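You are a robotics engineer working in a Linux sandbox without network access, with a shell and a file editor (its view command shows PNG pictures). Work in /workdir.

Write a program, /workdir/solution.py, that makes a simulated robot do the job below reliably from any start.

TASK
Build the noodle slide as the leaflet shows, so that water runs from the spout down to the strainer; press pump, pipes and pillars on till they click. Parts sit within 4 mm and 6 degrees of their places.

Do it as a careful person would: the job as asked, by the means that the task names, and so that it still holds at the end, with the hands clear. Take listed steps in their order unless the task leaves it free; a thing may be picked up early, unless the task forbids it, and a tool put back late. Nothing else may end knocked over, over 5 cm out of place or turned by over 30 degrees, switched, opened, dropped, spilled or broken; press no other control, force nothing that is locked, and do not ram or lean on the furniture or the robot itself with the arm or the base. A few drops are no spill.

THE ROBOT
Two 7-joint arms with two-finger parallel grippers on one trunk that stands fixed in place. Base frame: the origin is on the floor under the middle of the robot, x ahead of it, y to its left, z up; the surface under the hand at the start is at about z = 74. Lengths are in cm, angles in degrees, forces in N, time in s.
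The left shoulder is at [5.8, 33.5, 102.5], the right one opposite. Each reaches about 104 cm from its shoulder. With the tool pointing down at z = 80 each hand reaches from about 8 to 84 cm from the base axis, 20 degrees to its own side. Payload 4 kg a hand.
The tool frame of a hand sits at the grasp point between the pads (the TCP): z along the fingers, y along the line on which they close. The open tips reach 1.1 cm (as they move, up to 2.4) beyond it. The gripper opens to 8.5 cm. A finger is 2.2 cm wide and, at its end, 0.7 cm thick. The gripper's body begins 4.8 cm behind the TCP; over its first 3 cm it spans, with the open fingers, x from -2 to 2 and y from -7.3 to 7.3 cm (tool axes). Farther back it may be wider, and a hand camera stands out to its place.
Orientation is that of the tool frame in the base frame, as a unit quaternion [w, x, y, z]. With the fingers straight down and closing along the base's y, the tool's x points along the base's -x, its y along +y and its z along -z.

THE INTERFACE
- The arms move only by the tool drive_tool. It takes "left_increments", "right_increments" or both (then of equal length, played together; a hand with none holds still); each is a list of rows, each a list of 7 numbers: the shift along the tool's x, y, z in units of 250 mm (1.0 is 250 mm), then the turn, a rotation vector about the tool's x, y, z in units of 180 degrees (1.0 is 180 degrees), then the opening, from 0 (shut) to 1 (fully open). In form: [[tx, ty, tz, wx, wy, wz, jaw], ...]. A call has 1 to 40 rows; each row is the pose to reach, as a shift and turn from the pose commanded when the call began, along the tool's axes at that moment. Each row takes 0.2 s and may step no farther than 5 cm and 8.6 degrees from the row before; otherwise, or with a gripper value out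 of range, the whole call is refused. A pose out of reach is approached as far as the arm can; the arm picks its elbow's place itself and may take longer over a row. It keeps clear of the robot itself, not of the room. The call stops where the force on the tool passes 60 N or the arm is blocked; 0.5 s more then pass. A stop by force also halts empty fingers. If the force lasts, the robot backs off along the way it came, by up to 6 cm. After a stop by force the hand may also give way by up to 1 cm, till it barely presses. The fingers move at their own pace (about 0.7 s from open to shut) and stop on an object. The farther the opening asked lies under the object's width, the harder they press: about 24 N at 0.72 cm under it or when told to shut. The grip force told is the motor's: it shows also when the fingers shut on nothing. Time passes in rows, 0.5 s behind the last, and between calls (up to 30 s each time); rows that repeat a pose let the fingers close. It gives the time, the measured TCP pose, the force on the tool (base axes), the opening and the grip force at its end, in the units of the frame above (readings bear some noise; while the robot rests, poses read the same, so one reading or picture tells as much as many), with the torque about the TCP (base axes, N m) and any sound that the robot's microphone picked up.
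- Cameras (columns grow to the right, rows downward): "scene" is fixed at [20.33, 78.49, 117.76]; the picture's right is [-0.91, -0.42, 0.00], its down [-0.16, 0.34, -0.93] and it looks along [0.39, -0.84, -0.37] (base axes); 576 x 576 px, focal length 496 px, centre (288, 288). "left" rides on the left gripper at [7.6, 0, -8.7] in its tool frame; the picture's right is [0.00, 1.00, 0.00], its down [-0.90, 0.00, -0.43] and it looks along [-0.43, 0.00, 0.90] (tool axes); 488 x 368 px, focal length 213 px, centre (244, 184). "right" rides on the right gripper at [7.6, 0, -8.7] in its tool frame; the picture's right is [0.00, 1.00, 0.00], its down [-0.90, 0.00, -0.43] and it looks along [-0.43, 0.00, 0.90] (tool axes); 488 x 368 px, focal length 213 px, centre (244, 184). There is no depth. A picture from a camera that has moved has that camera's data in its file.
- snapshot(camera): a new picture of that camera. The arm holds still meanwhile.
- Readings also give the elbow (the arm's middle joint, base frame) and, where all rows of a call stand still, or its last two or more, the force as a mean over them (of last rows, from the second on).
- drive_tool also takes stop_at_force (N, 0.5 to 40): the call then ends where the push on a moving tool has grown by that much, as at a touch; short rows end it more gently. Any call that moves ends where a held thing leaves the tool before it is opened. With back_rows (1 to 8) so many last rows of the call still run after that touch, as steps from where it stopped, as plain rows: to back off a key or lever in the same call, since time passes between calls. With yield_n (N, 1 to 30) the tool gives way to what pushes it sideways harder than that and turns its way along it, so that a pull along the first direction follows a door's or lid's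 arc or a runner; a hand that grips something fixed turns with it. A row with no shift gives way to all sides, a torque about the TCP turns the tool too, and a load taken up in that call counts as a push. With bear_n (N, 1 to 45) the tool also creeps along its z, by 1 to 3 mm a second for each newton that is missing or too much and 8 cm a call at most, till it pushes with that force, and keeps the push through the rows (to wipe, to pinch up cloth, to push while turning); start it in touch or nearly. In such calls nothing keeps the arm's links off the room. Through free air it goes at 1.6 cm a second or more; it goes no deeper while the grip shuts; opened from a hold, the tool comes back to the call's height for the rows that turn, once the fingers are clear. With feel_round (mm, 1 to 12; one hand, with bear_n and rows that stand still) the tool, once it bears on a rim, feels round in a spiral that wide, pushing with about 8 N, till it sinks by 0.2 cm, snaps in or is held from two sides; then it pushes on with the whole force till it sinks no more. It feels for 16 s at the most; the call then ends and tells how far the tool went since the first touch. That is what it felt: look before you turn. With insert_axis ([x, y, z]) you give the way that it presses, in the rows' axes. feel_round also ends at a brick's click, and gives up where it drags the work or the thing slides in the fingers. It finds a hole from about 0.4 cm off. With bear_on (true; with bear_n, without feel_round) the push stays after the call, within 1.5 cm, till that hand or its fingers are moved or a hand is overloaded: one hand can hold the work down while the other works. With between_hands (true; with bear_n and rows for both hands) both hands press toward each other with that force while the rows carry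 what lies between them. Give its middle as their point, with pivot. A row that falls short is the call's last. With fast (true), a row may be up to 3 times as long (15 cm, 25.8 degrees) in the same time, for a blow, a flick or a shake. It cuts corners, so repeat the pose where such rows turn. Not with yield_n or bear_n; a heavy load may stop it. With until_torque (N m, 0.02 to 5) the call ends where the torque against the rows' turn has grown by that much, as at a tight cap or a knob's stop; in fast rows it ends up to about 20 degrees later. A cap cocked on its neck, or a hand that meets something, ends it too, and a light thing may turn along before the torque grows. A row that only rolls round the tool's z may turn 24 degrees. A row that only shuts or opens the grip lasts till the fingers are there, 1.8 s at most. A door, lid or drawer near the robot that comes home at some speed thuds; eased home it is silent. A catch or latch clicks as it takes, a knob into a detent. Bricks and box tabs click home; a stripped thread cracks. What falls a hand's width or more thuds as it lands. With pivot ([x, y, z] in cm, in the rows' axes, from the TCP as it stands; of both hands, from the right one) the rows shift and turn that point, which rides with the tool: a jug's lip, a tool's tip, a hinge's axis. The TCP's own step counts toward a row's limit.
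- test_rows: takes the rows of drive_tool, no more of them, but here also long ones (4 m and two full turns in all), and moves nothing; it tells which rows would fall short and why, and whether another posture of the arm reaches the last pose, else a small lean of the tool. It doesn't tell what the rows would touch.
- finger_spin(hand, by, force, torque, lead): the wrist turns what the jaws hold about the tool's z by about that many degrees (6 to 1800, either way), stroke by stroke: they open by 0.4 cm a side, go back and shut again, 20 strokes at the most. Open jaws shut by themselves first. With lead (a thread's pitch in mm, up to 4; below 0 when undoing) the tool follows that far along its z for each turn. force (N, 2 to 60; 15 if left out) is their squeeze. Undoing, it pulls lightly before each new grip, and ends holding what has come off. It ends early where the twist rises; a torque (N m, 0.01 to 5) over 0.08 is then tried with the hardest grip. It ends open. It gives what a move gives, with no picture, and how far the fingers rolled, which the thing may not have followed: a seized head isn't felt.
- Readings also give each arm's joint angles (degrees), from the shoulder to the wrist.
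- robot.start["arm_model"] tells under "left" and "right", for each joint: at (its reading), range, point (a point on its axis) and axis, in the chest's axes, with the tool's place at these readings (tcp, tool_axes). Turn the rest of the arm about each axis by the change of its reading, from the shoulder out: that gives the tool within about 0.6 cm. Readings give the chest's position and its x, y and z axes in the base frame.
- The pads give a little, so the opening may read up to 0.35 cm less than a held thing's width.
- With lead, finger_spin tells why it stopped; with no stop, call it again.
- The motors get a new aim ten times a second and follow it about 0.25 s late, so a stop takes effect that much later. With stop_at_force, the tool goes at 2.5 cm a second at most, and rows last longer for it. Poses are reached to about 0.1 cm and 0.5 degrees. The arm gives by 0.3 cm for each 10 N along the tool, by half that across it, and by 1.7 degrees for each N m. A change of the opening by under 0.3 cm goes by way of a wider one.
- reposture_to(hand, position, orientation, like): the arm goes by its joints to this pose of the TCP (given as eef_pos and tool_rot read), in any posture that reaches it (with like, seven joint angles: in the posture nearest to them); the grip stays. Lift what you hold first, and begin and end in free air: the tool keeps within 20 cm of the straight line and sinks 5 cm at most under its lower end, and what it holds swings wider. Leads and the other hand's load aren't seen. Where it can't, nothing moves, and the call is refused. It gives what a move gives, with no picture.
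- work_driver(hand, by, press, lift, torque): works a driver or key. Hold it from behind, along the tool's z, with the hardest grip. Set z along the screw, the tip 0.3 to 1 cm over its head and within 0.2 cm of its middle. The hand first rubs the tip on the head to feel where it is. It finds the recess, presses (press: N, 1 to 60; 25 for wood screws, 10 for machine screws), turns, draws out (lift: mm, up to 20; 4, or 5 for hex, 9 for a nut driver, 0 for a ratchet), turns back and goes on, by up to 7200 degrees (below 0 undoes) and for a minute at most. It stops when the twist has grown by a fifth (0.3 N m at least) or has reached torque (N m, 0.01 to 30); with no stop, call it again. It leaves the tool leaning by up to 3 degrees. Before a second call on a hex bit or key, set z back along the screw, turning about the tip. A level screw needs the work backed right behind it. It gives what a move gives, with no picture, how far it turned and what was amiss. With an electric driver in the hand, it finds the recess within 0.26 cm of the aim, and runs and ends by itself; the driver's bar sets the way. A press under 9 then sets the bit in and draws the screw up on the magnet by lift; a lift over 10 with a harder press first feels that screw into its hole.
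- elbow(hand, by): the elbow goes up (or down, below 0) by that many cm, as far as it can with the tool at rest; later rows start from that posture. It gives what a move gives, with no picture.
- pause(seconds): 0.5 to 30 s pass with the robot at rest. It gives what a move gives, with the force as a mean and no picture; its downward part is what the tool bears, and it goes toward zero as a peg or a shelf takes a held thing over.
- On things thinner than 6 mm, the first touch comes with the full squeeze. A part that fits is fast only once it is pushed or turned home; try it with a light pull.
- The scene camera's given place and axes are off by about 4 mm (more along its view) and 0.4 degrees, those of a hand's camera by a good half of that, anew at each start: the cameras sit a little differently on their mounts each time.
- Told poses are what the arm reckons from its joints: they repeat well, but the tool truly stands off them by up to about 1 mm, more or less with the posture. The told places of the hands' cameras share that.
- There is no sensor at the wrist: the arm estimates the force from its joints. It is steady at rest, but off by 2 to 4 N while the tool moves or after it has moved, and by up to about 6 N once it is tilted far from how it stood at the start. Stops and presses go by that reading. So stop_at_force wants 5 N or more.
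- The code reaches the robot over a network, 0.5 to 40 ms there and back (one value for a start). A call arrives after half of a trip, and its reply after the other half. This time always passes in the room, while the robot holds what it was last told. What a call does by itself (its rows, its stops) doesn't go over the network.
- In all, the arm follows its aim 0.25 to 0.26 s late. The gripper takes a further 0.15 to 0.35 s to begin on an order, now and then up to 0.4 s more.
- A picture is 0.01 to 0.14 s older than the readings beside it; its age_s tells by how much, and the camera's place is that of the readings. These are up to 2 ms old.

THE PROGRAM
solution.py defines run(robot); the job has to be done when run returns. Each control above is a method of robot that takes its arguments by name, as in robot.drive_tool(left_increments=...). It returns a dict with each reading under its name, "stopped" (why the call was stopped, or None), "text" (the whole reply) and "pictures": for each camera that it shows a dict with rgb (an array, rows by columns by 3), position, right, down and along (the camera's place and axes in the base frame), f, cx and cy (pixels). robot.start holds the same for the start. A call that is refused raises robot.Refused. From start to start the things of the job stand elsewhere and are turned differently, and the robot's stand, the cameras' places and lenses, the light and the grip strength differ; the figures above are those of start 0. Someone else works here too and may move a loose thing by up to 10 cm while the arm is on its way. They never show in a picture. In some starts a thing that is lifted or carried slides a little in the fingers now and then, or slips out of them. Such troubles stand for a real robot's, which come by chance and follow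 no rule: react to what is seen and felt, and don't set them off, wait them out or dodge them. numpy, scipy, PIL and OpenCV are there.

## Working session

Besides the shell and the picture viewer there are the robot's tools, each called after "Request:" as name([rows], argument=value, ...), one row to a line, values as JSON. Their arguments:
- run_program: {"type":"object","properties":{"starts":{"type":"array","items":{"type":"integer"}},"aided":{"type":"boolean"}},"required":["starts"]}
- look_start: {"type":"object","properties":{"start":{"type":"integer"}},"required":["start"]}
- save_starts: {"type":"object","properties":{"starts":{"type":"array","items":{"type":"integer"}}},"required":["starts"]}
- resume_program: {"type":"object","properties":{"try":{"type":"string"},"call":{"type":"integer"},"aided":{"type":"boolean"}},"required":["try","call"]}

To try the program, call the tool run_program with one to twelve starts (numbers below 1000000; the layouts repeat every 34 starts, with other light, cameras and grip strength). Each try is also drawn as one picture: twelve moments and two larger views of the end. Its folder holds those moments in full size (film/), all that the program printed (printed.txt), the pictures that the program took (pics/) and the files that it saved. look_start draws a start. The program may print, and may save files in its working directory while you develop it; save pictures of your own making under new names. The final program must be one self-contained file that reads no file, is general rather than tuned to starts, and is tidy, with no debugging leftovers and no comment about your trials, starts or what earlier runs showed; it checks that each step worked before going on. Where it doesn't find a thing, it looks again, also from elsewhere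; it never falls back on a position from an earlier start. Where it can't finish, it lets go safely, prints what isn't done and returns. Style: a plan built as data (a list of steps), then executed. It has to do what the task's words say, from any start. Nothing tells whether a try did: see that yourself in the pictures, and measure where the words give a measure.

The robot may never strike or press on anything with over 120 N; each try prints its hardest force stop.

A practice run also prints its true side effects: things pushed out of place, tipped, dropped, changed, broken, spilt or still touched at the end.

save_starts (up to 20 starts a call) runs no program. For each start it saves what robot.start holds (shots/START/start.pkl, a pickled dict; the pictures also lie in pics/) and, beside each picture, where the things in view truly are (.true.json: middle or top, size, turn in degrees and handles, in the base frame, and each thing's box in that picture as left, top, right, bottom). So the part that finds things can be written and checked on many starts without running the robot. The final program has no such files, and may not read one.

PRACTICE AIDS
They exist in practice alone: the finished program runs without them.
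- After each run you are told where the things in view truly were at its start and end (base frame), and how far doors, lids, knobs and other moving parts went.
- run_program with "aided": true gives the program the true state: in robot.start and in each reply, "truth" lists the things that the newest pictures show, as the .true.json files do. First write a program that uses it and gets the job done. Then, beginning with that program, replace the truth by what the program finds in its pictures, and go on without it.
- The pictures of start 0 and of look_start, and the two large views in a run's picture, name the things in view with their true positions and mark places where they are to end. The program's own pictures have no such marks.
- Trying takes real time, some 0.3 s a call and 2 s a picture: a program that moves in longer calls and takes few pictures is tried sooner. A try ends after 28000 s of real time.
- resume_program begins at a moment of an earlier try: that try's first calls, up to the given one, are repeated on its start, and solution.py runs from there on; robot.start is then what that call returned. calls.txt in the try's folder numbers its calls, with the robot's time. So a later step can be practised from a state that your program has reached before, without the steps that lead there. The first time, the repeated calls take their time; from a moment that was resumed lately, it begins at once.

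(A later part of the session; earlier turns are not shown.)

```bash
cd /workdir && cat dev/p1*.py dev/p2*.py
```

```text
"""Builds the noodle slide in the order of its leaflet.

Every part is known as a small mesh. The hand cameras find the parts by fitting these meshes to
their pictures, a planner chooses hand, grip and path by reach and clearance, and each step of
PLAN is checked by feel and by sight before the next one begins. Lengths in cm, angles in degrees.
"""
import itertools
from collections import Counter, namedtuple

import cv2
import numpy as np
from scipy.spatial import cKDTree
from scipy.spatial.transform import Rotation

# ---------------------------------------------------------------- poses (4 x 4 matrices)

UP = np.array([0.0, 0.0, 1.0])


def shift(x=0.0, y=0.0, z=0.0):
    pose = np.eye(4)
    pose[:3, 3] = x, y, z
    return pose


def turn(x=0.0, y=0.0, z=0.0):
    """The turn by a rotation vector."""
    pose = np.eye(4)
    pose[:3, :3] = cv2.Rodrigues(np.radians([x, y, z], dtype=float))[0]
    return pose


def twist(v):
    return shift(*v[:3]) @ turn(*v[3:6])


def inverse(pose):
    back = np.eye(4)
    back[:3, :3] = pose[:3, :3].T
    back[:3, 3] = -pose[:3, 3] @ pose[:3, :3]
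    return back


def apply(pose, points):
    return np.asarray(points, float) @ pose[:3, :3].T + pose[:3, 3]


def rotation_vector(pose):
    return Rotation.from_matrix(pose[:3, :3]).as_rotvec(degrees=True)


def angle_between(a, b):
    return np.linalg.norm(rotation_vector(inverse(a) @ b))


def turned_about(pose, point, vector):
    return shift(*point) @ turn(*vector) @ shift(*-np.asarray(point)) @ pose


def heading(pose):
    return np.degrees(np.arctan2(pose[1, 0] - pose[0, 1], pose[0, 0] + pose[1, 1]))


def lean(pose):
    return np.degrees(np.arccos(np.clip(pose[2, 2], -1, 1)))


def is_fallen(pose):
    return bool(lean(pose) > 45)


def distance(a, b):
    return np.linalg.norm(a[:3, 3] - b[:3, 3])


def wrapped(angle, period=360.0):
    return (angle + period / 2) % period - period / 2


def unit(v):
    return v / (np.linalg.norm(v, axis=-1, keepdims=True) + 1e-12)


def lattice(xs, ys, pitch, z):
    """Points on a level grid between the given bounds."""
    x, y = np.meshgrid(np.arange(xs[0], xs[1] + 1e-6, pitch), np.arange(ys[0], ys[1] + 1e-6, pitch))
    return np.stack([x.ravel(), y.ravel(), np.full(x.size, z)], 1)


# ---------------------------------------------------------------- meshes

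# EDGE isn't a colour: it stands for any sharp change of colour.
DARK, WHITE, RED, YELLOW, BLUE, CYAN, GREEN, LIME, BROWN, TAN, PALE, EDGE = range(12)


def skin(rings, colour):
    """Triangles from each ring of points to the next, and their colours."""
    a, b, c, d = rings[:-1, :-1], rings[:-1, 1:], rings[1:, 1:], rings[1:, :-1]
    triangles = np.stack([np.stack([a, b, c], 2), np.stack([a, c, d], 2)], 2).reshape(-1, 3, 3)
    return triangles, np.repeat(np.broadcast_to(colour, len(a)), 2 * a.shape[1])


def lathe(profile, colour, sides=24, arc=360.0, start=0.0):
    """The skin swept by a profile of (radius, height) that runs outward, up and inward."""
    angles = np.radians(start + np.linspace(0, arc, sides + 1))
    return skin(np.array([[(r * np.cos(a), r * np.sin(a), z) for a in angles] for r, z in profile]), colour)


def square(profile, colour):
    """The same with a square section; the profile gives half widths."""
    return lathe([(r * np.sqrt(2), z) for r, z in profile], colour, 4, start=45)


def block(low, high, colour):
    triangles, colours = square([(0, 0), (0.5, 0), (0.5, 1), (0, 1)], colour)
    return (triangles + (0.5, 0.5, 0)) * np.subtract(high, low) + low, colours


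def moved(pose, piece):
    return apply(pose, piece[0]), piece[1]


class Mesh:
    """Coloured triangles, the edges between them and a cloud of points on them."""

    def __init__(self, *pieces):
        corners = np.concatenate([p[0] for p in pieces])
        normals = np.cross(corners[:, 1] - corners[:, 0], corners[:, 2] - corners[:, 0])
        areas = np.linalg.norm(normals, axis=1) / 2
        real = areas > 1e-6
        self.corners, self.normals = corners[real], unit(normals[real])
        self.colours = np.concatenate([p[1] for p in pieces])[real]
        self.low, self.high = corners.min((0, 1)), corners.max((0, 1))
        self.middle = (self.low + self.high) / 2
        self.radius = np.linalg.norm(corners - self.middle, axis=2).max()

        self.vertices, index = np.unique(self.corners.reshape(-1, 3).round(4) + 0.0, axis=0, return_inverse=True)
        sharing = {}
        for face, triple in enumerate(index.reshape(-1, 3)):
            for pair in itertools.combinations(sorted(triple), 2):
                sharing.setdefault(pair, []).append(face)
        self.ends = self.vertices[np.array(list(sharing))]
        self.sides = np.array([(faces[0], faces[-1]) for faces in sharing.values()])
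        first, second = self.sides.T
        self.creases = ((np.sum(self.normals[first] * self.normals[second], 1) < 0.77)
                        | (self.colours[first] != self.colours[second]) | (first == second))

        random = np.random.default_rng(0)
        self.cloud_faces = random.choice(real.sum(), int(min(5 * areas.sum(), 4000)) + 20, p=areas[real] / areas[real].sum())
        mix = random.dirichlet((1, 1, 1), len(self.cloud_faces))
        self.cloud = np.einsum("nk,nkd->nd", mix, self.corners[self.cloud_faces])
        self.points = np.concatenate([self.cloud, self.vertices])


# ---------------------------------------------------------------- the kit

TABLE = 74.0
FLOOR = 0.6
PEG = 1.0
POSTS = {"red": (-8.5, 1.6), "yellow": (-1.6, -8.5), "blue": (8.5, -1.6), "white": (1.6, 8.5)}
PUMP_PEG = (-4.5, 4.5)
STRAINER_RING = (-9.1, 9.5)
POT_RINGS = ((-2.1, -2.55), (3.5, -0.37))


def pillar_mesh(height, colour):
    shoulder = height - 1.3
    return Mesh(square([(0, 0), (1.58, 0), (1.58, 1.8), (0.98, 1.8), (0.98, shoulder), (0.68, shoulder),
                        (0.68, height - 0.05), (0, height - 0.05)], [colour] * 3 + [TAN] * 2 + [colour] * 2))


def pipe_mesh(height, colour):
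    shoulder = height - 1.3
    return Mesh(lathe([(0, 0), (1.35, 0), (1.35, 1.5), (0.9, 2.0), (0.9, shoulder), (0.62, shoulder), (0.62, height),
                       (0.42, height), (0.42, shoulder), (0, shoulder)], [colour] * 7 + [DARK] * 2, 20))


def pump_mesh():
    return Mesh(lathe([(0, 0), (1.82, 0), (1.82, 3.25), (1.6, 3.48), (0.63, 3.48), (0.63, 4.78), (0.42, 4.78),
                       (0.42, 3.5), (0, 3.5)], [WHITE] * 6 + [DARK] * 2))


def cup_mesh(foot, rim, colour, rim_colour):
    return Mesh(lathe([(0, 0), (foot, 0), (foot, 0.75), (rim, 4), (rim - 0.22, 4), (foot - 0.22, 0.4), (0, 0.4)],
                      [colour] * 3 + [rim_colour] + [colour] * 2, 28))


def chute_mesh():
    """Water runs along +x; the socket stands at the origin."""
    back, wall, mouth, outer, inner = -9.11, -8.81, 9.14, 2.22, 1.97
    trough = [lathe([(0, back), (outer, back), (outer, mouth), (inner, mouth), (inner, wall), (0, wall)],
                    [GREEN, GREEN, LIME, LIME, GREEN], 12, 180, -90),
              block((0, -outer, back), (0.01, outer, wall), GREEN)]
    trough += [block((0, side, wall), (0.01, side + outer - inner, mouth), GREEN) for side in (-outer, inner)]
    return Mesh(*[moved(shift(z=4.1) @ turn(y=94.1), piece) for piece in trough],
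                block((-1.95, -1.4, 0), (1.95, 1.4, 1.5), GREEN))


def spout_mesh():
    """The nozzle points along +x; the cap stands at the origin."""
    circle = [(0, 0.47 * np.cos(a), 0.47 * np.sin(a)) for a in np.linspace(0, 2 * np.pi, 13)]
    bend = [shift(5.0, 0, 1.6) @ turn(y=angle) @ shift(z=0.8) for angle in (0, 30, 60, 90)]
    path = [bend[0] @ shift(-3.4), *bend, bend[-1] @ shift(0.9)]
    return Mesh(lathe([(0, 0), (1.61, 0), (1.61, 2.8), (1.3, 3.18), (0, 3.18)], GREEN),
                skin(np.array([apply(pose, circle) for pose in path]), PALE))


def mark_pieces():
    """The basin's coloured plates and pegs."""
    plates = [moved(shift(*POSTS[name], FLOOR), square([(1.94, 0), (0.68, 0), (0.68, PEG), (0, PEG)], colour))
              for name, colour in (("red", RED), ("yellow", YELLOW), ("blue", BLUE), ("white", WHITE))]
    return plates + [moved(shift(*PUMP_PEG, FLOOR), lathe([(0.61, 0), (0.61, PEG), (0, PEG)], WHITE, 16))]


def wall_pieces():
    x, y = 14.0, 14.8
    return [block((*low, 0), (*high, 3.55), DARK) for low, high in
            (((-x, -y), (0.4 - x, y)), ((x - 0.4, -y), (x, y)), ((-x, -y), (x, 0.4 - y)), ((-x, y - 0.4), (x, y)))]


def ring_pieces():
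    return [moved(shift(*place, FLOOR), lathe([(inner + 0.35, 0), (inner + 0.35, 0.55), (inner, 0.55), (inner, 0)], DARK))
            for place, inner in ((STRAINER_RING, 2.95), (POT_RINGS[0], 2.35), (POT_RINGS[1], 2.35))]


def leaflet_piece(ys, zs, colour):
    return moved(turn(y=27), block((0, ys[0], zs[0]), (0.1, ys[1], zs[1]), colour))


MARKS = Mesh(*mark_pieces())
BASIN = Mesh(*mark_pieces(), *wall_pieces(), *ring_pieces())
LEAFLET = Mesh(leaflet_piece((-21, 21), (0, 29.7), WHITE))
LEAFLET_PRINT = Mesh(*[leaflet_piece((y - 3, y + 3), (z, z + 4), DARK) for y in range(-16, 17, 8) for z in (11, 20)],
                     *[leaflet_piece(ys, (2, 7.5), DARK) for ys in ((-18, -11), (-6, 2))],
                     *[leaflet_piece((-21, 21), zs, WHITE) for zs in ((0, 1), (8.6, 9.8), (16.5, 19))],
                     *[leaflet_piece(ys, (0, 9), WHITE) for ys in ((-21, -18.5), (-10, -7), (3.5, 5), (19.8, 21))])


def side_rest(mesh):
    """The pose in which a round or square mesh lies on its side, with its middle over the origin."""
    rest = min((turn(y=angle) for angle in np.arange(70, 110, 0.25)),
               key=lambda pose: apply(pose, mesh.cloud.mean(0))[2] - apply(pose, mesh.vertices)[:, 2].min())
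    return shift(-apply(rest, mesh.middle)[0], 0, -apply(rest, mesh.vertices)[:, 2].min()) @ rest


class Kind:
    """A sort of part. It looks the same after a turn by period (0: after any turn), and it is
    gripped with the TCP at height over its foot, where it is width wide. A part that has the
    table's colour is spotted by its cue, a piece of its outline."""

    def __init__(self, name, mesh, period, height, width, cue=None):
        self.name, self.mesh, self.period, self.height, self.width = name, mesh, period, height, width
        self.cue = cue or mesh
        self.fallen = side_rest(mesh) if period < 360 else None

    def alike(self, pose, reference):
        """Of the poses that look like this one, the one nearest to the reference."""
        spin = heading(inverse(pose) @ reference)
        return pose @ turn(z=spin - wrapped(spin, self.period) if self.period else spin)


CHUTE = Kind("chute", chute_mesh(), 360, 3.7, 4.4)
RED_PILLAR = Kind("red pillar", pillar_mesh(16.8, RED), 90, 13.0, 2.0)
YELLOW_PILLAR = Kind("yellow pillar", pillar_mesh(12.8, YELLOW), 90, 9.0, 2.0)
BLUE_PILLAR = Kind("blue pillar", pillar_mesh(8.8, BLUE), 90, 5.4, 2.0)
WHITE_PILLAR = Kind("white pillar", pillar_mesh(4.8, WHITE), 90, 2.9, 3.2)
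POT = Kind("red pot", cup_mesh(2.2, 2.48, RED, RED), 0, 3.5, 4.95)
STRAINER = Kind("strainer", cup_mesh(2.83, 3.87, TAN, PALE), 0, 4.2, 7.75, Mesh(lathe([(3.95, 4), (3.55, 4)], EDGE)))
SLEEVE = Kind("blue sleeve", Mesh(lathe([(1.9, 0), (2.16, 0), (2.16, 2.8), (1.9, 2.8), (1.9, 0)], CYAN)), 0, 3.0, 4.35)
GREEN_PIPE = Kind("green pipe", pipe_mesh(11.8, GREEN), 0, 8.2, 1.8)
BROWN_PIPE = Kind("brown pipe", pipe_mesh(8.6, BROWN), 0, 5.2, 1.8)
SPOUT = Kind("spout", spout_mesh(), 360, 2.9, 3.2)
PUMP = Kind("pump", pump_mesh(), 0, 3.0, 3.6)

# The easiest to tell come first.
KIT = [CHUTE] * 4 + [POT] * 2 + [RED_PILLAR, YELLOW_PILLAR, SLEEVE, BLUE_PILLAR, BROWN_PIPE, GREEN_PIPE, SPOUT,
                                 STRAINER, PUMP, WHITE_PILLAR]


# ---------------------------------------------------------------- the plan

Step = namedtuple("Step", "text kind place depth clicks")


def at(spot, z=FLOOR, yaw=0.0):
    """A place in the basin's frame."""
    return shift(*spot, z) @ turn(z=yaw)


# depth is how far the part slides from first touch to its seat.
PLAN = [
    Step("press the pump onto the round peg", PUMP, at(PUMP_PEG), 1.0, True),
    Step("slip the blue sleeve over the pump", SLEEVE, at(PUMP_PEG), 3.5, False),
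    Step("set a red pot into the near ring", POT, at(POT_RINGS[0]), 0.6, False),
    Step("set a red pot into the far ring", POT, at(POT_RINGS[1]), 0.6, False),
    Step("set the strainer into the large ring", STRAINER, at(STRAINER_RING), 0.6, False),
    Step("press the green pipe onto the pump", GREEN_PIPE, at(PUMP_PEG, 4.0), 1.3, True),
    Step("press the white pillar onto the white peg", WHITE_PILLAR, at(POSTS["white"]), 1.0, True),
    Step("press the blue pillar onto the blue peg", BLUE_PILLAR, at(POSTS["blue"]), 1.0, True),
    Step("press the yellow pillar onto the yellow peg", YELLOW_PILLAR, at(POSTS["yellow"]), 1.0, True),
    Step("press the red pillar onto the red peg", RED_PILLAR, at(POSTS["red"]), 1.0, True),
    Step("set a chute on the white pillar", CHUTE, at(POSTS["white"], 4.0, 180), 1.3, False),
    Step("set a chute on the blue pillar", CHUTE, at(POSTS["blue"], 8.0, 90), 1.3, False),
    Step("set a chute on the yellow pillar", CHUTE, at(POSTS["yellow"], 12.0, 0), 1.3, False),
    Step("set a chute on the red pillar", CHUTE, at(POSTS["red"], 16.0, -90), 1.3, False),
    Step("press the brown pipe onto the green pipe", BROWN_PIPE, at(PUMP_PEG, 14.4), 1.3, True),
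    Step("set the spout on the brown pipe, over the top chute", SPOUT, at(PUMP_PEG, 21.6, 135), 1.3, False),
]
```

```bash
cd /workdir && cat dev/p7*.py
```

```text
# ---------------------------------------------------------------- choosing grips and ways

Grip = namedtuple("Grip", "cost pose opening firm")  # pose: of the tool, in the part's frame; firm: fit for pressing
Transfer = namedtuple("Transfer", "cost arm part grip pick_spin place_spin")
APPROACH = 7.0


def clearance(boxes, pose, points):
    """The least distance, up to 4 cm, from boxes at a pose to the points."""
    local = (points - np.float32(pose[:3, 3])) @ np.float32(pose[:3, :3])
    local = local[((local > boxes[:, 0].min(0) - 4) & (local < boxes[:, 1].max(0) + 4)).all(1)]
    gaps = np.maximum(np.maximum(boxes[:, :1] - local, local - boxes[:, 1:]), 0)
    return np.sqrt(np.sum(gaps ** 2, 2).min(initial=16.0))


def lowest(boxes, pose):
    return pose[2, 3] + np.minimum(boxes[:, 0] * pose[2, :3], boxes[:, 1] * pose[2, :3]).sum(1).min()


def spins(kind):
    """The turns about its own axis after which a part looks the same."""
    return np.arange(0, 360, kind.period or 15)


def backed(pose, by=APPROACH):
    return pose @ shift(z=-by)


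def upright_grips(kind):
    """(cost, pose, firm) of the grips from above, straight or leaning."""
    yaws = {CHUTE: (0, 180), SPOUT: (0, 15, -15, 30, -30, 180, 165, 195, 150, 210)}.get(kind, (0,))
    ways = [(0, 0)]
    if kind is CHUTE:
        ways += [(roll, 0) for roll in (8, -8, 16, -16)] + [(0, along) for along in (2, -2, 4, -4, 6.5, -6.5)]
    for yaw, pitch, (roll, along) in itertools.product(yaws, range(-48, 49, 6), ways):
        yield (abs(pitch) / 12 + abs(wrapped(yaw, 180)) / 60 + abs(roll) / 4 + abs(along),
               shift(along, 0, kind.height - 0.07 * along) @ turn(z=yaw) @ turn(y=pitch) @ turn(x=roll) @ DOWN, abs(along) <= 2)


def fallen_grips(kind):
    """The same for a part on its side: the finger tips reach past its axis by a bite."""
    pitches = [sign * pitch for pitch in (42, 48, 54, 66, 78, 90, 102, 114, 126) for sign in (1, -1)]
    top = kind.mesh.high[2]
    heights = {min(kind.height, 0.7 * top), 0.5 * top, min(3.6, 0.5 * top)}
    for pitch, height, bite in itertools.product(pitches, heights, (1.6, 1.1, 0.7, 0.35, 0.0)):
        if bite + 1.1 * abs(np.cos(np.radians(pitch))) > 0.65:
            yield (abs(abs(pitch) - 46) / 12 + (max(heights) - height) / 2 + 2 * (1.6 - bite),
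                   backed(shift(z=height) @ turn(y=pitch) @ DOWN, finger_tip(kind.width) - bite), False)


def grips(part, whim):
    """The ways to hold a part, the plainest first; whim shuffles them for another try."""
    kind, random = part.kind, np.random.default_rng(whim)
    ways = fallen_grips(kind) if is_fallen(part.pose) else upright_grips(kind)
    return sorted((Grip(cost + 2 * (1.5 - spare) + whim * random.random(), pose, min(kind.width + spare, FULLY_OPEN), firm)
                   for cost, pose, firm in ways for spare in (1.5, 0.7)), key=lambda grip: grip.cost)


def strain(arm, pose):
    """How awkward the pose is for the arm; infinite where it is out of reach."""
    stretch, bend, roll = arm.posture(pose)
    if not (SHORTEST_STRETCH < stretch <= LONGEST_STRETCH and 12 < bend < SHARPEST_BEND and abs(roll) < 148
            and lean(pose @ DOWN) < 56 and pose[1, 3] * arm.side > -28):
        return np.inf
    return (max(0, abs(roll) - 110) / 30 + abs(roll) / 400 + max(0, 25 - bend) / 8
            + max(0, stretch - 70) / 2 + max(0, 40 - stretch) / 5)


def crowding(arm, pose, boxes, ground, points):
    """How tight the hand's way to the pose is; infinite where it would touch something."""
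    gap = 4.0 if lowest(boxes, pose) > ground + 0.25 else 0.0
    way = [backed(pose, by) for by in (0, 2, 4.5, APPROACH)] + [shift(z=z) @ backed(pose) for z in (4, 9, 15)]
    for step in way + [shift(z=z) @ pose for z in (3, 7)]:
        if gap < 0.25:
            return np.inf
        gap = min(gap, clearance(boxes, arm.leaned(step), points))
    return 3 * max(0, 1.6 - gap) ** 2 if gap >= 0.25 else np.inf


def best_spin(scene, arm, kind, pose, grip, points, limit=np.inf):
    """(cost, spin): the best way to have the hand at the grip on a part at this pose."""
    ground = TABLE + FLOOR * scene.in_basin(pose[:3, 3])
    boxes = hand_boxes(grip.opening)
    near = points[np.linalg.norm(points[:, :2] - pose[:2, 3], axis=1) < 36]
    choice = limit, None
    for cost, spin in sorted((strain(arm, pose @ turn(z=spin) @ grip.pose), spin) for spin in spins(kind)):
        if cost >= choice[0]:
            break
        cost += crowding(arm, pose @ turn(z=spin) @ grip.pose, boxes, ground, near)
        if cost < choice[0]:
            choice = cost, spin
    return choice


def plan_transfer(scene, arms, parts, goal, whim=0, firm=True):
    """The easiest way to bring one of the parts to the goal in one grip, or None."""
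    choice, limit = None, np.inf
    for part in parts:
        points = scene.points(part)
        for grip, arm in itertools.product(grips(part, whim), arms):
            room = limit - grip.cost
            if room <= 0:
                break
            if (firm and not grip.firm) or min(strain(arm, goal @ turn(z=spin) @ grip.pose) for spin in spins(part.kind)) >= room:
                continue
            pick, pick_spin = best_spin(scene, arm, part.kind, part.pose, grip, points, room)
            if pick_spin is not None:
                place, place_spin = best_spin(scene, arm, part.kind, goal, grip, points, room - pick)
                if place_spin is not None:
                    limit = grip.cost + pick + place
                    choice = Transfer(limit, arm, part, grip, pick_spin, place_spin)
    return choice


def stations(scene, part, rest):
    """Poses like rest in which the part could be set on free table, the roomiest first."""
    points, mesh = scene.points(part), part.kind.mesh
    places = lattice(scene.table[0] + (-17, 7), scene.table[1] + (-44, 44), 3.0, TABLE)
    places = places[~scene.in_basin(places)]
    room = cKDTree(points[:, :2]).query(places[:, :2])[0]
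    places = places[np.argsort(np.abs(places[:, 1]) / 20 - np.minimum(room, 11))]
    while len(places):
        for pose in placings(rest, places[:1], range(0, 360 if is_fallen(rest) else part.kind.period or 1, 45)):
            if clearance(np.array([(mesh.low, mesh.high)]), pose, points) > 2.5:
                yield pose
        places = places[np.linalg.norm(places - places[0], axis=1) > 7]


def plan_detour(scene, arms, parts, goal, whim):
    """(transfer, station) that sets one of the parts down where it is easier to take, else a neighbour in its way.

    A fallen part is stood up, or first laid so that it can be stood up.
    """
    def gap(other):
        return min(distance(other.pose, part.pose) for part in parts)

    def helps(mover, station):
        home, mover.pose = mover.pose, station
        if mover in parts and is_fallen(station):
            onward = plan_transfer(scene, arms, [mover], shift(*station[:2, 3], TABLE), firm=False)
        else:
            onward = plan_transfer(scene, arms, parts, goal, firm=not is_fallen(parts[0].pose))
        mover.pose = home
        return onward

    neighbours = sorted((other for other in scene.loose() if other.pose is not None and other not in parts
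                         and gap(other) < 18), key=lambda other: gap(other) - other.kind.mesh.high[2] / 3)
    fallback = None
    for mover in parts + neighbours:
        if not plan_transfer(scene, arms, [mover], mover.pose, firm=False):
            continue
        rests = [np.eye(4)] + [mover.kind.fallen] * is_fallen(mover.pose)
        for station in itertools.chain(*(itertools.islice(stations(scene, mover, rest), 40) for rest in rests)):
            transfer = plan_transfer(scene, arms, [mover], station, whim, firm=False)
            if transfer and helps(mover, station):
                return transfer, station
            if transfer and mover not in parts:
                fallback = fallback or (transfer, station)
                break
    if not fallback:
        raise Setback(f"no grip on the {parts[0].kind.name} is within reach")
    return fallback


def plan_way(arm, goal, opening, points):
    """Three legs to the goal: up, across at the least height that is clear, and down."""
    bodies, floor = [(hand_boxes(max(opening, arm.width)), np.eye(4))], TABLE + 22
    if arm.held:
        bodies, floor = bodies + [(np.array([(arm.held.kind.mesh.low, arm.held.kind.mesh.high)]), arm.hold)], TABLE
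    for height in np.arange(max(min(arm.tool[2, 3], goal[2, 3]), floor), 126, 2.0):
        start, end = (shift(z=max(height - pose[2, 3], 0)) @ pose for pose in (arm.tool, goal))
        across = [arm.leaned(start)] + arm.swing(start, end)
        dense = [across[0]] + [pose for a, b in zip(across, across[1:]) for pose in between(a, b, 2.3)]
        if all(clearance(boxes, pose @ offset, points) > 2.4 and lowest(boxes, pose @ offset) > TABLE + 2
               for pose in dense for boxes, offset in bodies):
            up, down = ([arm.leaned(pose) for pose in between(a, b, 3.0) if distance(a, b) > 0]
                        for a, b in ((arm.tool, start), (end, goal)))
            return up, across[1:], down
    raise Setback("there is no clear way")
```

```bash
cd /workdir && cat dev/p8*.py
```

```text
# ---------------------------------------------------------------- doing the steps

SURVEY = turn(z=180) @ turn(y=25) @ DOWN
CLOSE_VIEWS = ((40, 20, 26), (0, 5, 20), (-100, -10, 18))
WIDE_VIEWS = ((40, 25, 40), (-60, 25, 40))
HOVER = 2.0
TOUCH, PUSH, PRESS = 8.0, 12.0, 24.0
TRIES = 12


class Builder:
    def __init__(self, robot):
        self.arms = [Arm(robot, "left"), Arm(robot, "right")]
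        self.scene = Scene()
        self.surveys, self.calibrated = 0, False
        self.scene.find_basin([Picture(robot.start["pictures"][arm.name], arm.width, arm.mount) for arm in self.arms])

    # -------- getting about

    def travel(self, arm, goal, opening=None):
        opening = opening or arm.opening
        up, across, down = plan_way(arm, goal, opening, self.scene.points(arm.held))
        arm.move(up)
        arm.opening = opening
        arm.move(across)
        arm.move(down)

    def park(self, arm):
        rest = shift(36, 52 * arm.side, 108) @ turn(z=180 + 25 * arm.side) @ DOWN
        if distance(arm.tool, rest) > 2:
            self.travel(arm, rest)
        if arm.is_wound():
            arm.unwind()

    def make_ready(self, arm):
        """Parks the other arm, and this one too if it has to unwind."""
        for other in self.arms:
            if other is not arm or arm.is_wound():
                self.park(other)

    # -------- looking

    def survey(self):
        """Pictures of the whole table from above, each time from other places."""
        pictures = []
        dx, dy = 5 * min(self.surveys, 1) * np.cos(2.4 * self.surveys + np.array([0, np.pi / 2]))
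        self.surveys += 1
        for arm in self.arms:
            self.make_ready(arm)
            far = 30 if arm.side > 0 else -40
            for x, y in ((-8, far), (15, far), (12, 8 * arm.side), (-8, 16 * arm.side)):
                self.travel(arm, arm.leaned(shift(*self.scene.table + (x + dx, y + dy, 34)) @ SURVEY), FULLY_OPEN)
                pictures.append(arm.look())
        return pictures

    def basin_views(self, views):
        """Pictures of the basin from (yaw, slant, gap), or from as much farther as is clear."""
        pictures = []
        points, boxes = self.scene.points(), hand_boxes(FULLY_OPEN)
        for arm in self.arms[::-1]:
            self.make_ready(arm)
            for yaw, slant, nearest in views:
                for gap in range(nearest, 50, 3):
                    pose = arm.leaned(camera_pose(self.scene.basin[:3, 3], 180 + yaw * arm.side, slant, gap))
                    if min(clearance(boxes, arm.leaned(shift(z=z) @ pose), points) for z in (0, 5, 10)) > 3.5:
                        self.travel(arm, pose, FULLY_OPEN)
                        pictures.append(arm.look())
                        break
        return pictures

    def first_look(self):
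        """Finds everything on the table and calibrates the cameras on the basin."""
        pictures = self.survey()
        if self.scene.basin is None and not self.scene.find_basin(pictures):
            raise Setback("the basin isn't to be seen")
        self.scene.calibrate(self.arms, pictures)
        self.scene.find_leaflet(pictures)
        self.scene.find_parts(pictures)
        if any(part.pose is None for part in self.scene.parts):
            self.scene.find_parts(pictures + self.survey())
        self.scene.calibrate(self.arms, pictures + self.basin_views(CLOSE_VIEWS))
        self.calibrated = True

    def look_again(self):
        pictures = self.survey()
        if not self.scene.track_basin(pictures) and not self.scene.find_basin(pictures):
            raise Setback("the basin isn't to be seen")
        for part, pose in self.scene.unseated(pictures):
            part.step, part.pose = None, pose
        self.scene.find_parts(pictures)
        self.scene.find_toppled(pictures)

    def inspect(self):
        """A last look at the whole slide; a doubt is settled from other places."""
        pictures = self.basin_views(WIDE_VIEWS)
        self.scene.track_basin(pictures)
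        if any(self.scene.unseated(pictures)):
            self.look_again()

    def measure_hold(self, arm, picture):
        """Measures how the part lies in the fingers now. Returns whether it was made out."""
        kind, view = arm.held.kind, inverse(picture.pose) @ arm.tool
        hold = inverse(arm.tool) @ aimed(kind, arm.tool @ arm.hold, [picture])
        x, support = fit_with_jumps(kind.mesh, [picture], lambda x: [view @ twist(x) @ hold],
                                    (0.08, 0.03, 0.04, 0.2, 0.5, 2 if kind is SPOUT else 0.5), (0.35, 0, 0.35, 0, 4, 0))
        arm.hold = twist(x) @ hold
        return support > 0.12

    # -------- handling

    def approach(self, arm, part, grip):
        """Brings the open fingers round the part, which has to be where it was expected."""
        expected, name = part.pose, part.kind.name
        self.make_ready(arm)
        self.travel(arm, arm.leaned(backed(expected @ grip.pose)), grip.opening)
        self.scene.follow_parts(part, arm.look())
        if part.pose is None or distance(part.pose, expected) > 1.0 or angle_between(part.pose, expected) > 12:
            raise Setback(f"the {name} isn't where it was")
        aim = part.pose @ grip.pose
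        if clearance(hand_boxes(grip.opening), aim, self.scene.points(part)) < 0.05:
            raise Setback(f"something stands in the way of the {name}")
        arm.move([arm.leaned(backed(aim, APPROACH - 1))])
        if arm.drive([arm.leaned(pose) for pose in between(arm.tool, aim, 1.0)], stop_at_force=TOUCH + 1):
            raise Setback(f"the hand touched something on its way to the {name}")
        arm.move([aim])
        if not self.scene.refit(part, arm.look(), heading(expected), (0.2, 0.2, 3), (0.25, 0.25, 0)).confirms(0.35):
            raise Setback(f"the {name} isn't where it was")

    def pick(self, transfer):
        arm, part, kind = transfer.arm, transfer.part, transfer.part.kind
        part.pose = part.pose @ turn(z=transfer.pick_spin)
        self.approach(arm, part, transfer.grip)
        arm.shut()
        if arm.width < kind.width - 1.5:
            self.scene.rule_out(part)
        if abs(arm.width - kind.width) > 0.5:
            raise Setback(f"the fingers missed the {kind.name}")
        # The pads centre the part and square its flat sides, so only its place along them is open.
        found = self.scene.refit(part, arm.look(), heading(arm.tool @ DOWN), (0.2, 0.1, 4 if kind is SPOUT else 1), (0.35, 0, 0))
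        part.pose = arm.source = kind.alike(found.pose, part.pose)
        arm.held, arm.hold = part, inverse(arm.tool) @ part.pose

    def lower(self, arm, aim, depth):
        """Lowers the tool to the aim and a little beyond, till the part touches."""
        arm.move([shift(z=depth + 0.7) @ aim])
        arm.drive(between(arm.tool, shift(z=-0.7) @ aim, 0.25), stop_at_force=TOUCH)
        arm.check_grip()

    def let_go(self, arm):
        if arm.held:
            arm.held.pose = None if arm.is_empty() else arm.tool @ arm.hold
        arm.held = None
        arm.open()
        arm.move([arm.leaned(pose) for pose in between(arm.tool, backed(arm.tool), 1.5)])

    def set_down(self, arm, pose):
        part = arm.held
        self.travel(arm, arm.leaned(shift(z=HOVER + 1) @ pose @ inverse(arm.hold)))
        self.measure_hold(arm, arm.look())
        self.lower(arm, pose @ inverse(arm.hold), 0.8)
        self.let_go(arm)
        part.pose = pose
        self.scene.relocate(part, arm.look())

    def seat(self, arm, step, spin):
        """One go at fitting the held part. Returns whether it clicked or sank to its seat."""
        def aim():
            return self.scene.basin @ step.place @ turn(z=spin) @ inverse(arm.hold)

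        def gap():
            return arm.tool[2, 3] - aim()[2, 3]

        def home():
            return "snap" in arm.heard if step.clicks else gap() < min(0.55 * step.depth, 0.7)

        def bear(force, **options):
            arm.drive([arm.tool] * 8, bear_n=force, insert_axis=(-arm.tool[2, :3]).tolist(), **options)
            arm.check_grip()

        self.travel(arm, arm.leaned(shift(z=step.depth + HOVER) @ aim()))
        picture = arm.look()
        if not self.measure_hold(arm, picture):
            raise Setback(f"the {step.kind.name} has shifted in the fingers")
        arm.held.pose = arm.tool @ arm.hold
        self.scene.track_basin([picture])
        if clearance(hand_boxes(arm.width), aim(), self.scene.points(arm.held)) < 0.1:
            raise Setback(f"the {step.kind.name} lies too crooked in the fingers")
        arm.heard = ""
        self.lower(arm, aim(), step.depth)
        if not home():
            bear(PUSH)
        if not home() and gap() > 0.55 * step.depth:
            bear(TOUCH, feel_round=5)
        if not home() and step.clicks and gap() < 0.7 * step.depth:
            bear(PRESS)
        return home()

    def free_hands(self):
        """Puts back what is held and lifts the hands clear."""
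        for arm in self.arms:
            if not arm.is_empty():
                self.set_down(arm, arm.source)
            elif arm.closed or clearance(hand_boxes(arm.width), arm.tool, self.scene.points()) < 2 or arm.tool[2, 3] < TABLE + 8:
                self.let_go(arm)

    # -------- steps

    def fit_part(self, transfer, step):
        """Picks the part, seats it and checks the seat: by its click, else by sight."""
        arm, part, scene = transfer.arm, transfer.part, self.scene
        self.pick(transfer)
        if not any(self.seat(arm, step, transfer.place_spin) for _ in range(3)):
            raise Setback(f"the {part.kind.name} doesn't go on")
        if step.clicks:
            part.step = step
        self.let_go(arm)
        pictures = [arm.look()]
        scene.track_basin(pictures)
        if not step.clicks:
            found, misfit = scene.misfit(part, step, pictures)
            if misfit > 1 or not found.confirms(0.7):
                part.pose = found.pose if found.quality > SURE else None
                raise Setback(f"the {part.kind.name} doesn't sit right")
        part.step, part.pose = step, scene.basin @ step.place

    def attempt(self, step, whim):
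        """Does the step, or a detour that makes it possible."""
        parts, goal = [part for part in self.scene.loose(step.kind) if part.pose is not None], self.scene.basin @ step.place
        if not parts:
            raise Setback(f"the {step.kind.name} isn't to be seen")
        transfer = plan_transfer(self.scene, self.arms, parts, goal, whim)
        if transfer:
            self.fit_part(transfer, step)
        else:
            transfer, station = plan_detour(self.scene, self.arms, parts, goal, whim)
            self.pick(transfer)
            self.set_down(transfer.arm, station @ turn(z=transfer.place_spin))

    def build(self):
        """Works on the first step that isn't done; after a setback it looks at everything anew."""
        tries, setbacks, unsure = Counter(), Counter(), True
        while self.scene.undone() and tries[self.scene.undone()[0].text] < TRIES:
            text = self.scene.undone()[0].text
            tries[text] += 1
            try:
                if unsure:
                    self.free_hands()
                    (self.look_again if self.calibrated else self.first_look)()
                unsure = False
                self.attempt(self.scene.undone()[0], setbacks[text] // 2)
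                if not self.scene.undone():
                    self.inspect()
            except Setback as setback:
                print(f"{text}: {setback}")
                setbacks[text] += 1
                unsure = True

    def withdraw(self):
        """Leaves both hands empty and clear of the slide."""
        for _ in range(3):
            try:
                self.free_hands()
                for arm in self.arms:
                    self.park(arm)
                return
            except Setback as setback:
                print(f"withdrawing: {setback}")


def run(robot):
    builder = Builder(robot)
    builder.build()
    builder.withdraw()
    for step in builder.scene.undone():
        print("not done:", step.text)
```

```bash
cd /workdir && cat dev/p5*.py dev/p6*.py
```

```text
# ---------------------------------------------------------------- an arm

HAND_LENGTH, UPPER_ARM, FOREARM = 30.95, 42.08, 31.43
SHORTEST_STRETCH, LONGEST_STRETCH, SHARPEST_BEND = 30.0, 72.0, 110.0
PLAIN_POSTURE = [-32, 7, 0, 94, 0, 80, 6]
DOWN = turn(y=180)


class Setback(Exception):
    """A step didn't go as planned."""


def between(a, b, pitch=4.6, angle=8.0):
    """Evenly spaced poses from just after a to b."""
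    vector = rotation_vector(inverse(a) @ b)
    count = int(max(distance(a, b) / pitch, np.linalg.norm(vector) / angle)) + 1
    return [shift(*(b - a)[:3, 3] * k / count) @ a @ turn(*vector * k / count) for k in range(1, count + 1)]


class Arm:
    def __init__(self, robot, name):
        self.robot, self.name = robot, name
        self.side = 1 if name == "left" else -1
        self.shoulder = np.array([5.8, 33.5 * self.side, 102.5])
        self.note(robot.start)
        self.opening, self.closed = FULLY_OPEN, False
        self.heard = ""
        self.held, self.hold, self.source = None, None, None
        self.mount = np.zeros(6)
        self.gains = Picture(robot.start["pictures"][name], self.width, self.mount).gains

    def note(self, reply):
        position, quaternion, width, joints = (np.array(reply[f"{self.name}_{what}"], float)
                                               for what in ("eef_pos", "tool_rot", "grip_width", "joint angles"))
        self.tool = shift(*position)
        self.tool[:3, :3] = Rotation.from_quat(np.roll(quaternion, -1)).as_matrix()
        self.width, self.joints = float(np.clip(width, 0, FULLY_OPEN)), joints

    def look(self):
        picture = Picture(self.robot.snapshot(camera=self.name)["pictures"][self.name], self.width, self.mount, self.gains)
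        self.tool = picture.tool
        return picture

    def is_empty(self):
        return not self.held or self.width < self.held.kind.width - 0.9

    def check_grip(self):
        if self.held and self.is_empty():
            raise Setback(f"the {self.held.kind.name} slipped out of the fingers")

    def posture(self, pose):
        """With the elbow up: the stretch from shoulder to wrist, the wrist's bend and its roll."""
        way = pose[:3, 3] - HAND_LENGTH * pose[:3, 2] - self.shoulder
        stretch, way = np.linalg.norm(way), unit(way)
        along = (UPPER_ARM ** 2 - FOREARM ** 2 + stretch ** 2) / (2 * stretch)
        rise = np.sqrt(max(UPPER_ARM ** 2 - along ** 2, 0)) * unit(UP - way[2] * way)
        x, y, z = unit((stretch - along) * way - rise) @ pose[:3, :3]
        return stretch, np.degrees(np.arccos(z)), -np.degrees(np.arctan2(y, x))

    def leaned(self, pose):
        """The pose, leaned about the TCP as far as the arm's length and the wrist's bend ask."""
        axis = unit(np.cross(pose[:3, 2], pose[:3, 3] - self.shoulder))
        for angle in np.arange(0, 45, 0.5):
            trial = turned_about(pose, pose[:3, 3], axis * angle)
            stretch, bend, _ = self.posture(trial)
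            if stretch <= LONGEST_STRETCH and bend <= SHARPEST_BEND:
                break
        return trial

    def swing(self, a, b):
        """Poses from a to b, turning the way round that the wrist's roll allows."""
        short = heading(b @ inverse(a))
        ways = []
        for yaw in (short, short - np.copysign(360, short)):
            tilt = rotation_vector(inverse(a) @ turn(z=-yaw) @ b)
            count = int(max(distance(a, b) / 4.4, np.hypot(yaw, np.linalg.norm(tilt)) / 7.5)) + 1
            poses = [shift(*(b - a)[:3, 3] * k) @ turned_about(a, a[:3, 3], (0, 0, yaw * k)) @ turn(*tilt * k)
                     for k in np.linspace(0, 1, count + 1)]
            rolls = [self.joints[6] * self.side] + [self.posture(pose)[2] for pose in poses]
            ways.append((max(abs(np.unwrap(rolls, period=360)[-1]), 150) + 0.15 * abs(yaw), poses[1:]))
        return [self.leaned(pose) for pose in min(ways, key=lambda way: way[0])[1]]

    def drive(self, poses, **options):
        """Moves the tool through the poses. Returns why it stopped early, or None."""
        while poses:
            start, rows = self.tool, []
            steps = between(start, poses[0]) + poses[1:]
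            poses = steps[:1] + [pose for a, b in zip(steps, steps[1:]) for pose in between(a, b)]
            while poses and len(rows) < 40 and not (rows and np.linalg.norm(rows[-1][3:6]) > 0.9):
                step = inverse(start) @ poses.pop(0)
                rows.append([*(step[:3, 3] / 25).tolist(), *(rotation_vector(step) / 180).tolist(),
                             0.0 if self.closed else float(self.opening / FULLY_OPEN)])
            try:
                reply = self.robot.drive_tool(**{f"{self.name}_increments": rows}, **options)
            except self.robot.Refused as refusal:
                raise Setback(f"a move was refused: {refusal}")
            self.note(reply)
            self.heard += str(reply.get("heard") or "")
            if reply["stopped"]:
                return str(reply["stopped"])
        return None

    def move(self, poses):
        """A move through free air, which has to arrive."""
        if not poses:
            return
        stopped = self.drive(list(poses))
        self.check_grip()
        if stopped:
            raise Setback(f"the {self.name} hand stopped: {stopped}")
        if distance(self.tool, poses[-1]) > 1.5 or angle_between(self.tool, poses[-1]) > 5:
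            raise Setback(f"the {self.name} hand fell short of its aim")

    def is_wound(self):
        """Passing the elbow round the shoulder's upright axis winds that joint toward its limit."""
        return abs(self.joints[2]) > 60 or self.joints[1] < -5

    def unwind(self):
        """Takes the plain posture for the pose at rest."""
        quaternion = np.roll(Rotation.from_matrix(self.tool[:3, :3]).as_quat(), 1)
        try:
            self.note(self.robot.reposture_to(hand=self.name, position=self.tool[:3, 3].tolist(),
                                              orientation=quaternion.tolist(), like=PLAIN_POSTURE))
        except self.robot.Refused:
            print(f"the {self.name} arm keeps its posture")

    def shut(self):
        self.closed = True
        self.drive([self.tool] * 3)

    def open(self):
        """Back to the opening that the fingers had before they shut."""
        self.closed = False
        self.drive([self.tool] * 3)


def camera_pose(target, yaw, slant, gap):
    """The tool pose from which the camera, gap away, has the target in clear view.

    The tool closes along y turned by yaw. With no slant the target lies straight below the camera.
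    """
    pose = turn(z=yaw) @ turn(y=15 - slant) @ DOWN
    ray = apply(turn(z=yaw) @ turn(y=-slant), -UP)
    return shift(*target - gap * ray - (pose @ CAMERA)[:3, 3]) @ pose


# ---------------------------------------------------------------- what stands where

SURE, SURE_EDGES = 0.09, 0.28
TABLE_X, TABLE_Y = (-25, 38), (-54, 52)


class Match(namedtuple("Match", "quality edges pose")):
    """How well a pose agrees with the pictures: in all, and by its edges alone."""

    def confirms(self, level):
        """Whether an expected part is there; glare can hide its colour, but not its outline."""
        return self.quality > level * SURE or self.edges > level * SURE_EDGES


def judged(mesh, pose, support, pictures, others):
    """The pose with its quality; that a part lies on its side needs more proof than that it stands."""
    share, views = cover(mesh, pose, pictures, others)
    return Match(support * share * views / (views + 0.3) / (1.6 if is_fallen(pose) else 1), support, pose)


def matched(mesh, pose, pictures, others):
    """The pose fitted to the pictures by sliding it, and how well it then agrees with them."""
    backs = [inverse(picture.pose) for picture in pictures]
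    x, support = fit(mesh, pictures, lambda x: backs @ slid(pose, x), (0.6, 0.6, 10), others)
    return judged(mesh, slid(pose, x), support, pictures, others)


def aimed(kind, pose, pictures):
    """A spout's thin nozzle is sought apart from its cap: the pose is turned to where it clearly shows."""
    if kind is not SPOUT:
        return pose
    yaws = np.arange(-40, 41, 2)
    scores, counts = np.zeros((2, len(yaws)))
    for (k, yaw), picture in itertools.product(enumerate(yaws), pictures):
        view = inverse(picture.pose) @ pose @ turn(z=yaw)
        points, normals, found, strength = edge_matches(picture, kind.mesh, view, 4)
        miss = np.sum(picture.pixels(apply(view, points)) * normals, 1) - found
        hits = (strength * np.exp(-(miss / 2.4) ** 2))[points[:, 0] > 1.9]
        scores[k], counts[k] = scores[k] + np.sum(hits - 0.12), counts[k] + len(hits)
    gain = (scores.max() - scores[np.abs(yaws) <= 4].max()) / (counts.max() + 10)
    return pose @ turn(z=yaws[scores.argmax()]) if gain > 0.15 else pose


def best(matches):
    return max(matches, key=lambda match: match.quality)


class Part:
    """pose is None while it isn't known where the part is; step is the step that has seated it."""

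    def __init__(self, kind):
        self.kind, self.pose, self.step = kind, None, None


class Scene:
    """table is the point that the searches centre on: straight ahead at first, then where the basin was found."""

    def __init__(self):
        self.basin, self.leaflet = None, None
        self.table = np.array([58.0, 0.0, TABLE])
        self.parts = [Part(kind) for kind in KIT]
        self.empty_spots = []

    def solids(self, without=None):
        things = [(BASIN, self.basin), (LEAFLET, self.leaflet)] + [(p.kind.mesh, p.pose) for p in self.parts if p is not without]
        return [(mesh, pose) for mesh, pose in things if pose is not None]

    def points(self, without=None):
        return np.float32(np.concatenate([[self.table]] + [apply(pose, mesh.points) for mesh, pose in self.solids(without)]))

    def loose(self, kind=None):
        return [part for part in self.parts if part.step is None and kind in (None, part.kind)]

    def undone(self):
        return [step for step in PLAN if not any(part.step is step for part in self.parts)]

    def in_basin(self, points, margin=0.0):
        return (np.abs(apply(inverse(self.basin), points)[..., :2]) < np.add((14.0, 14.8), margin)).all(-1)

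    def table_places(self, pitch):
        """Points on the table and on the basin's floor, before the leaflet, where a part may be."""
        places = lattice(self.table[0] + TABLE_X, self.table[1] + TABLE_Y, pitch, TABLE)
        places[self.in_basin(places), 2] += FLOOR
        for spot in self.empty_spots:
            places = places[np.linalg.norm(places - spot, axis=1) > 2.5]
        if self.leaflet is None:
            return places
        behind = apply(inverse(self.leaflet), places)
        return places[(behind[:, 0] < 0) | (np.abs(behind[:, 1]) > 21)]

    def vacant(self, places, part):
        """Of the places, those where the other loose parts leave room for this one; never none."""
        taken = [apply(other.pose, other.kind.mesh.points) for other in self.loose() if other is not part and other.pose is not None]
        room = cKDTree(np.concatenate(taken)).query(places + UP * 2)[0] if taken else np.full(len(places), np.inf)
        return places[room >= min(part.kind.mesh.high[1] - 0.8, room.max())]

    def places_round(self, part, count):
        places = self.table_places(0.7)
        return places[np.argsort(np.linalg.norm(places - apply(part.pose, part.kind.mesh.middle), axis=1))[:count]]

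    def set_basin(self, pose):
        self.table = pose[:3, 3] if self.basin is None else self.table
        self.basin = pose
        for part in self.parts:
            if part.step:
                part.pose = pose @ part.step.place

    def landmarks(self):
        """The basin's marks with the parts that are fast on it, as one mesh, and all that may hide them."""
        fast = [part for part in self.parts if part.step and part.step.clicks]
        mesh = Mesh(*mark_pieces(), *[(apply(p.step.place, p.kind.mesh.corners), p.kind.mesh.colours) for p in fast])
        return mesh, [(other, pose) for other, pose in self.solids() if not any(pose is part.pose for part in fast)]

    def find_basin(self, pictures):
        """Returns whether it was found."""
        mesh = self.landmarks()[0]
        poses = placings(np.eye(4), lattice((35, 85), (-30, 30), 1.0, TABLE), np.arange(-30, 31, 5))
        found = best([matched(mesh, pose, pictures, []) for pose in proposals(mesh, pictures, poses, 5, [], 3)])
        if found.quality > SURE:
            self.set_basin(found.pose)
        return found.quality > SURE

    def track_basin(self, pictures):
        """Follows the small shifts that pressing gives the basin. Returns whether it was seen."""
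        mesh, others = self.landmarks()
        backs = [inverse(picture.pose) for picture in pictures]
        x, support = fit_with_jumps(mesh, pictures, lambda x: backs @ slid(self.basin, x), (0.2, 0.2, 0.3), (0.4, 0.4, 0), others)
        if support > 0.18:
            self.set_basin(slid(self.basin, x))
        return support > 0.18

    def calibrate(self, arms, pictures):
        """Fits both cameras' mounts and the basin's place together."""
        hands = [[arm.mount is picture.mount for arm in arms].index(True) for picture in pictures]

        def views_of(x):
            return [inverse(picture.told @ twist(x[6 * hand:])) @ slid(self.basin, x[12:]) for picture, hand in zip(pictures, hands)]

        x, _ = fit(MARKS, pictures, views_of, ([0.2] * 3 + [0.3] * 3) * 2 + [0.5, 0.5, 1], self.solids()[1:], (5, 3, 2, 1.5))
        arms[0].mount[:], arms[1].mount[:] = x[:6], x[6:12]
        self.set_basin(slid(self.basin, x[12:]))

    def find_leaflet(self, pictures):
        x, y = self.table[:2]
        poses = placings(np.eye(4), lattice((x + 15, x + 38), (y - 20, y + 20), 1.0, TABLE), np.arange(-24, 25, 4))
        self.leaflet = proposals(LEAFLET_PRINT, pictures, poses, 4, [], 1)[0]

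    def search(self, part, pictures, places, count=4):
        """The best match for the part standing upright at one of the places."""
        kind, others, places = part.kind, self.solids(part), self.vacant(places, part)
        poses = placings(np.eye(4), places[::3], np.arange(0, 180, 15)) if kind is CHUTE else placings(np.eye(4), places, [0])
        yaws = {CHUTE: (0, 180), SPOUT: range(0, 360, 24)}.get(kind, (0, 30, 60) if kind.period else (0,))
        return best([matched(kind.mesh, pose @ turn(z=yaw), pictures, others)
                     for yaw, pose in itertools.product(yaws, proposals(kind.cue, pictures, poses, 12, others, count))])

    def search_fallen(self, part, pictures, places, count):
        """The best match for the part lying on its side at one of the places."""
        kind, others = part.kind, self.solids(part)
        poses = placings(kind.fallen, places[::2], np.arange(0, 360, 10))
        yaws = range(0, 360, 30) if kind.mesh.radius < 4 else (0, -7, 7, 180)
        return best([matched(kind.mesh, turned_about(pose, apply(pose, kind.mesh.middle), (0, 0, yaw)), pictures, others)
                     for yaw, pose in itertools.product(yaws, proposals(kind.mesh, pictures, poses, 8, others, count))])

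    def find_parts(self, pictures):
        """Confirms the loose parts where they were, then searches for the others, ever more widely."""
        places = self.table_places(1.0)

        def where_it_was(part):
            return [] if part.pose is None else [matched(part.kind.mesh, part.pose, pictures, self.solids(part))]

        def beside_the_basin(part):
            return [self.search(part, pictures, places[~self.in_basin(places, 1)])]

        def anywhere(part):
            searches = [self.search] + [self.search_fallen] * (part.kind.fallen is not None)
            return [search(part, pictures, places, 12) for search in searches]

        missing = self.loose()
        for matches, enough in ((where_it_was, SURE), (beside_the_basin, 1.5 * SURE), (anywhere, SURE)):
            for part in missing:
                found = best([Match(enough, 0, None)] + matches(part))
                part.pose = found.pose
            missing = [part for part in missing if part.pose is None]

    def find_toppled(self, pictures):
        """Tells standing from lying for the loose parts that look much the same either way."""
        for part in self.loose():
            if part.pose is not None and part.kind.fallen is not None:
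                places = self.places_round(part, 300)
                part.pose = best([matched(part.kind.mesh, part.pose, pictures, self.solids(part)),
                                  self.search(part, pictures, places, 2), self.search_fallen(part, pictures, places, 2)]).pose

    def refit(self, part, picture, yaw, spread, jumps):
        """The part's match after sliding it along and across the direction yaw and turning it."""
        mesh, others, back = part.kind.mesh, self.solids(part), inverse(picture.pose)
        pose, axes = aimed(part.kind, part.pose, [picture]), turn(z=yaw)[:3, :3]
        x, support = fit_with_jumps(mesh, [picture], lambda x: [back @ slid(pose, axes @ x)], spread, jumps, others)
        return judged(mesh, slid(pose, axes @ x), support, [picture], others)

    def relocate(self, part, picture):
        """Refits a loose part in the picture; where it isn't at its place, searches round about."""
        found = self.refit(part, picture, heading(part.pose), (0.4, 0.4, 6), (0.5, 0.3, 0))
        if found.quality < 2 * SURE and lean(part.pose) < 5 and part.pose[2, 3] < TABLE + 1:
            other = self.search(part, [picture], self.places_round(part, 1100))
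            if other.quality > 1.5 * max(found.quality, SURE) and (distance(other.pose, found.pose) > 1 or found.quality < SURE):
                found = other
        part.pose = part.kind.alike(found.pose, part.pose) if found.confirms(0.7) else None

    def rule_out(self, part):
        """The fingers have found nothing where the part seemed to be."""
        self.empty_spots.append(part.pose[:3, 3])
        part.pose = None

    def is_gone(self, part, pictures):
        share, views = cover(part.kind.mesh, part.pose, pictures, self.solids(part))
        return views > 0.5 and share < 0.25

    def follow_parts(self, target, picture):
        """Refits the target and any other loose part in view that has been moved."""
        for part in self.loose():
            if part is target or (part.pose is not None and self.is_gone(part, [picture])):
                self.relocate(part, picture)

    def misfit(self, part, step, pictures):
        """The part's match near its seat, free in all six ways, and how far off that is (1 is the limit)."""
        kind, others = part.kind, self.solids(part)
        seat = kind.alike(self.basin @ step.place, part.pose)
        start = aimed(kind, seat, pictures)
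        backs = [inverse(picture.pose) @ start for picture in pictures]
        x, support = fit_with_jumps(kind.mesh, pictures, lambda x: backs @ twist(x), (0.15, 0.15, 0.2, 1, 1, 2),
                                    (0.4, 0.4, 0.5, 5, 5, 5 * (kind is CHUTE)), others)
        error = kind.alike(inverse(seat) @ start @ twist(x), np.eye(4))
        dx, dy, dz = apply(error, kind.mesh.middle * UP) - kind.mesh.middle * UP
        return (judged(kind.mesh, seat @ error, support, pictures, others),
                max(np.hypot(dx, dy) / 0.4, dz / 0.8, lean(error) / 4.5, abs(heading(error)) / 4.5))

    def unseated(self, pictures):
        """Of the parts that only rest on their seats: those clearly seen off them, each with its pose if known."""
        for part in self.parts:
            if part.step and not part.step.clicks and part.kind is not SLEEVE:
                found, misfit = self.misfit(part, part.step, pictures)
                if found.quality > SURE and misfit > 2:
                    yield part, found.pose
                elif self.is_gone(part, pictures):
                    yield part, None
```

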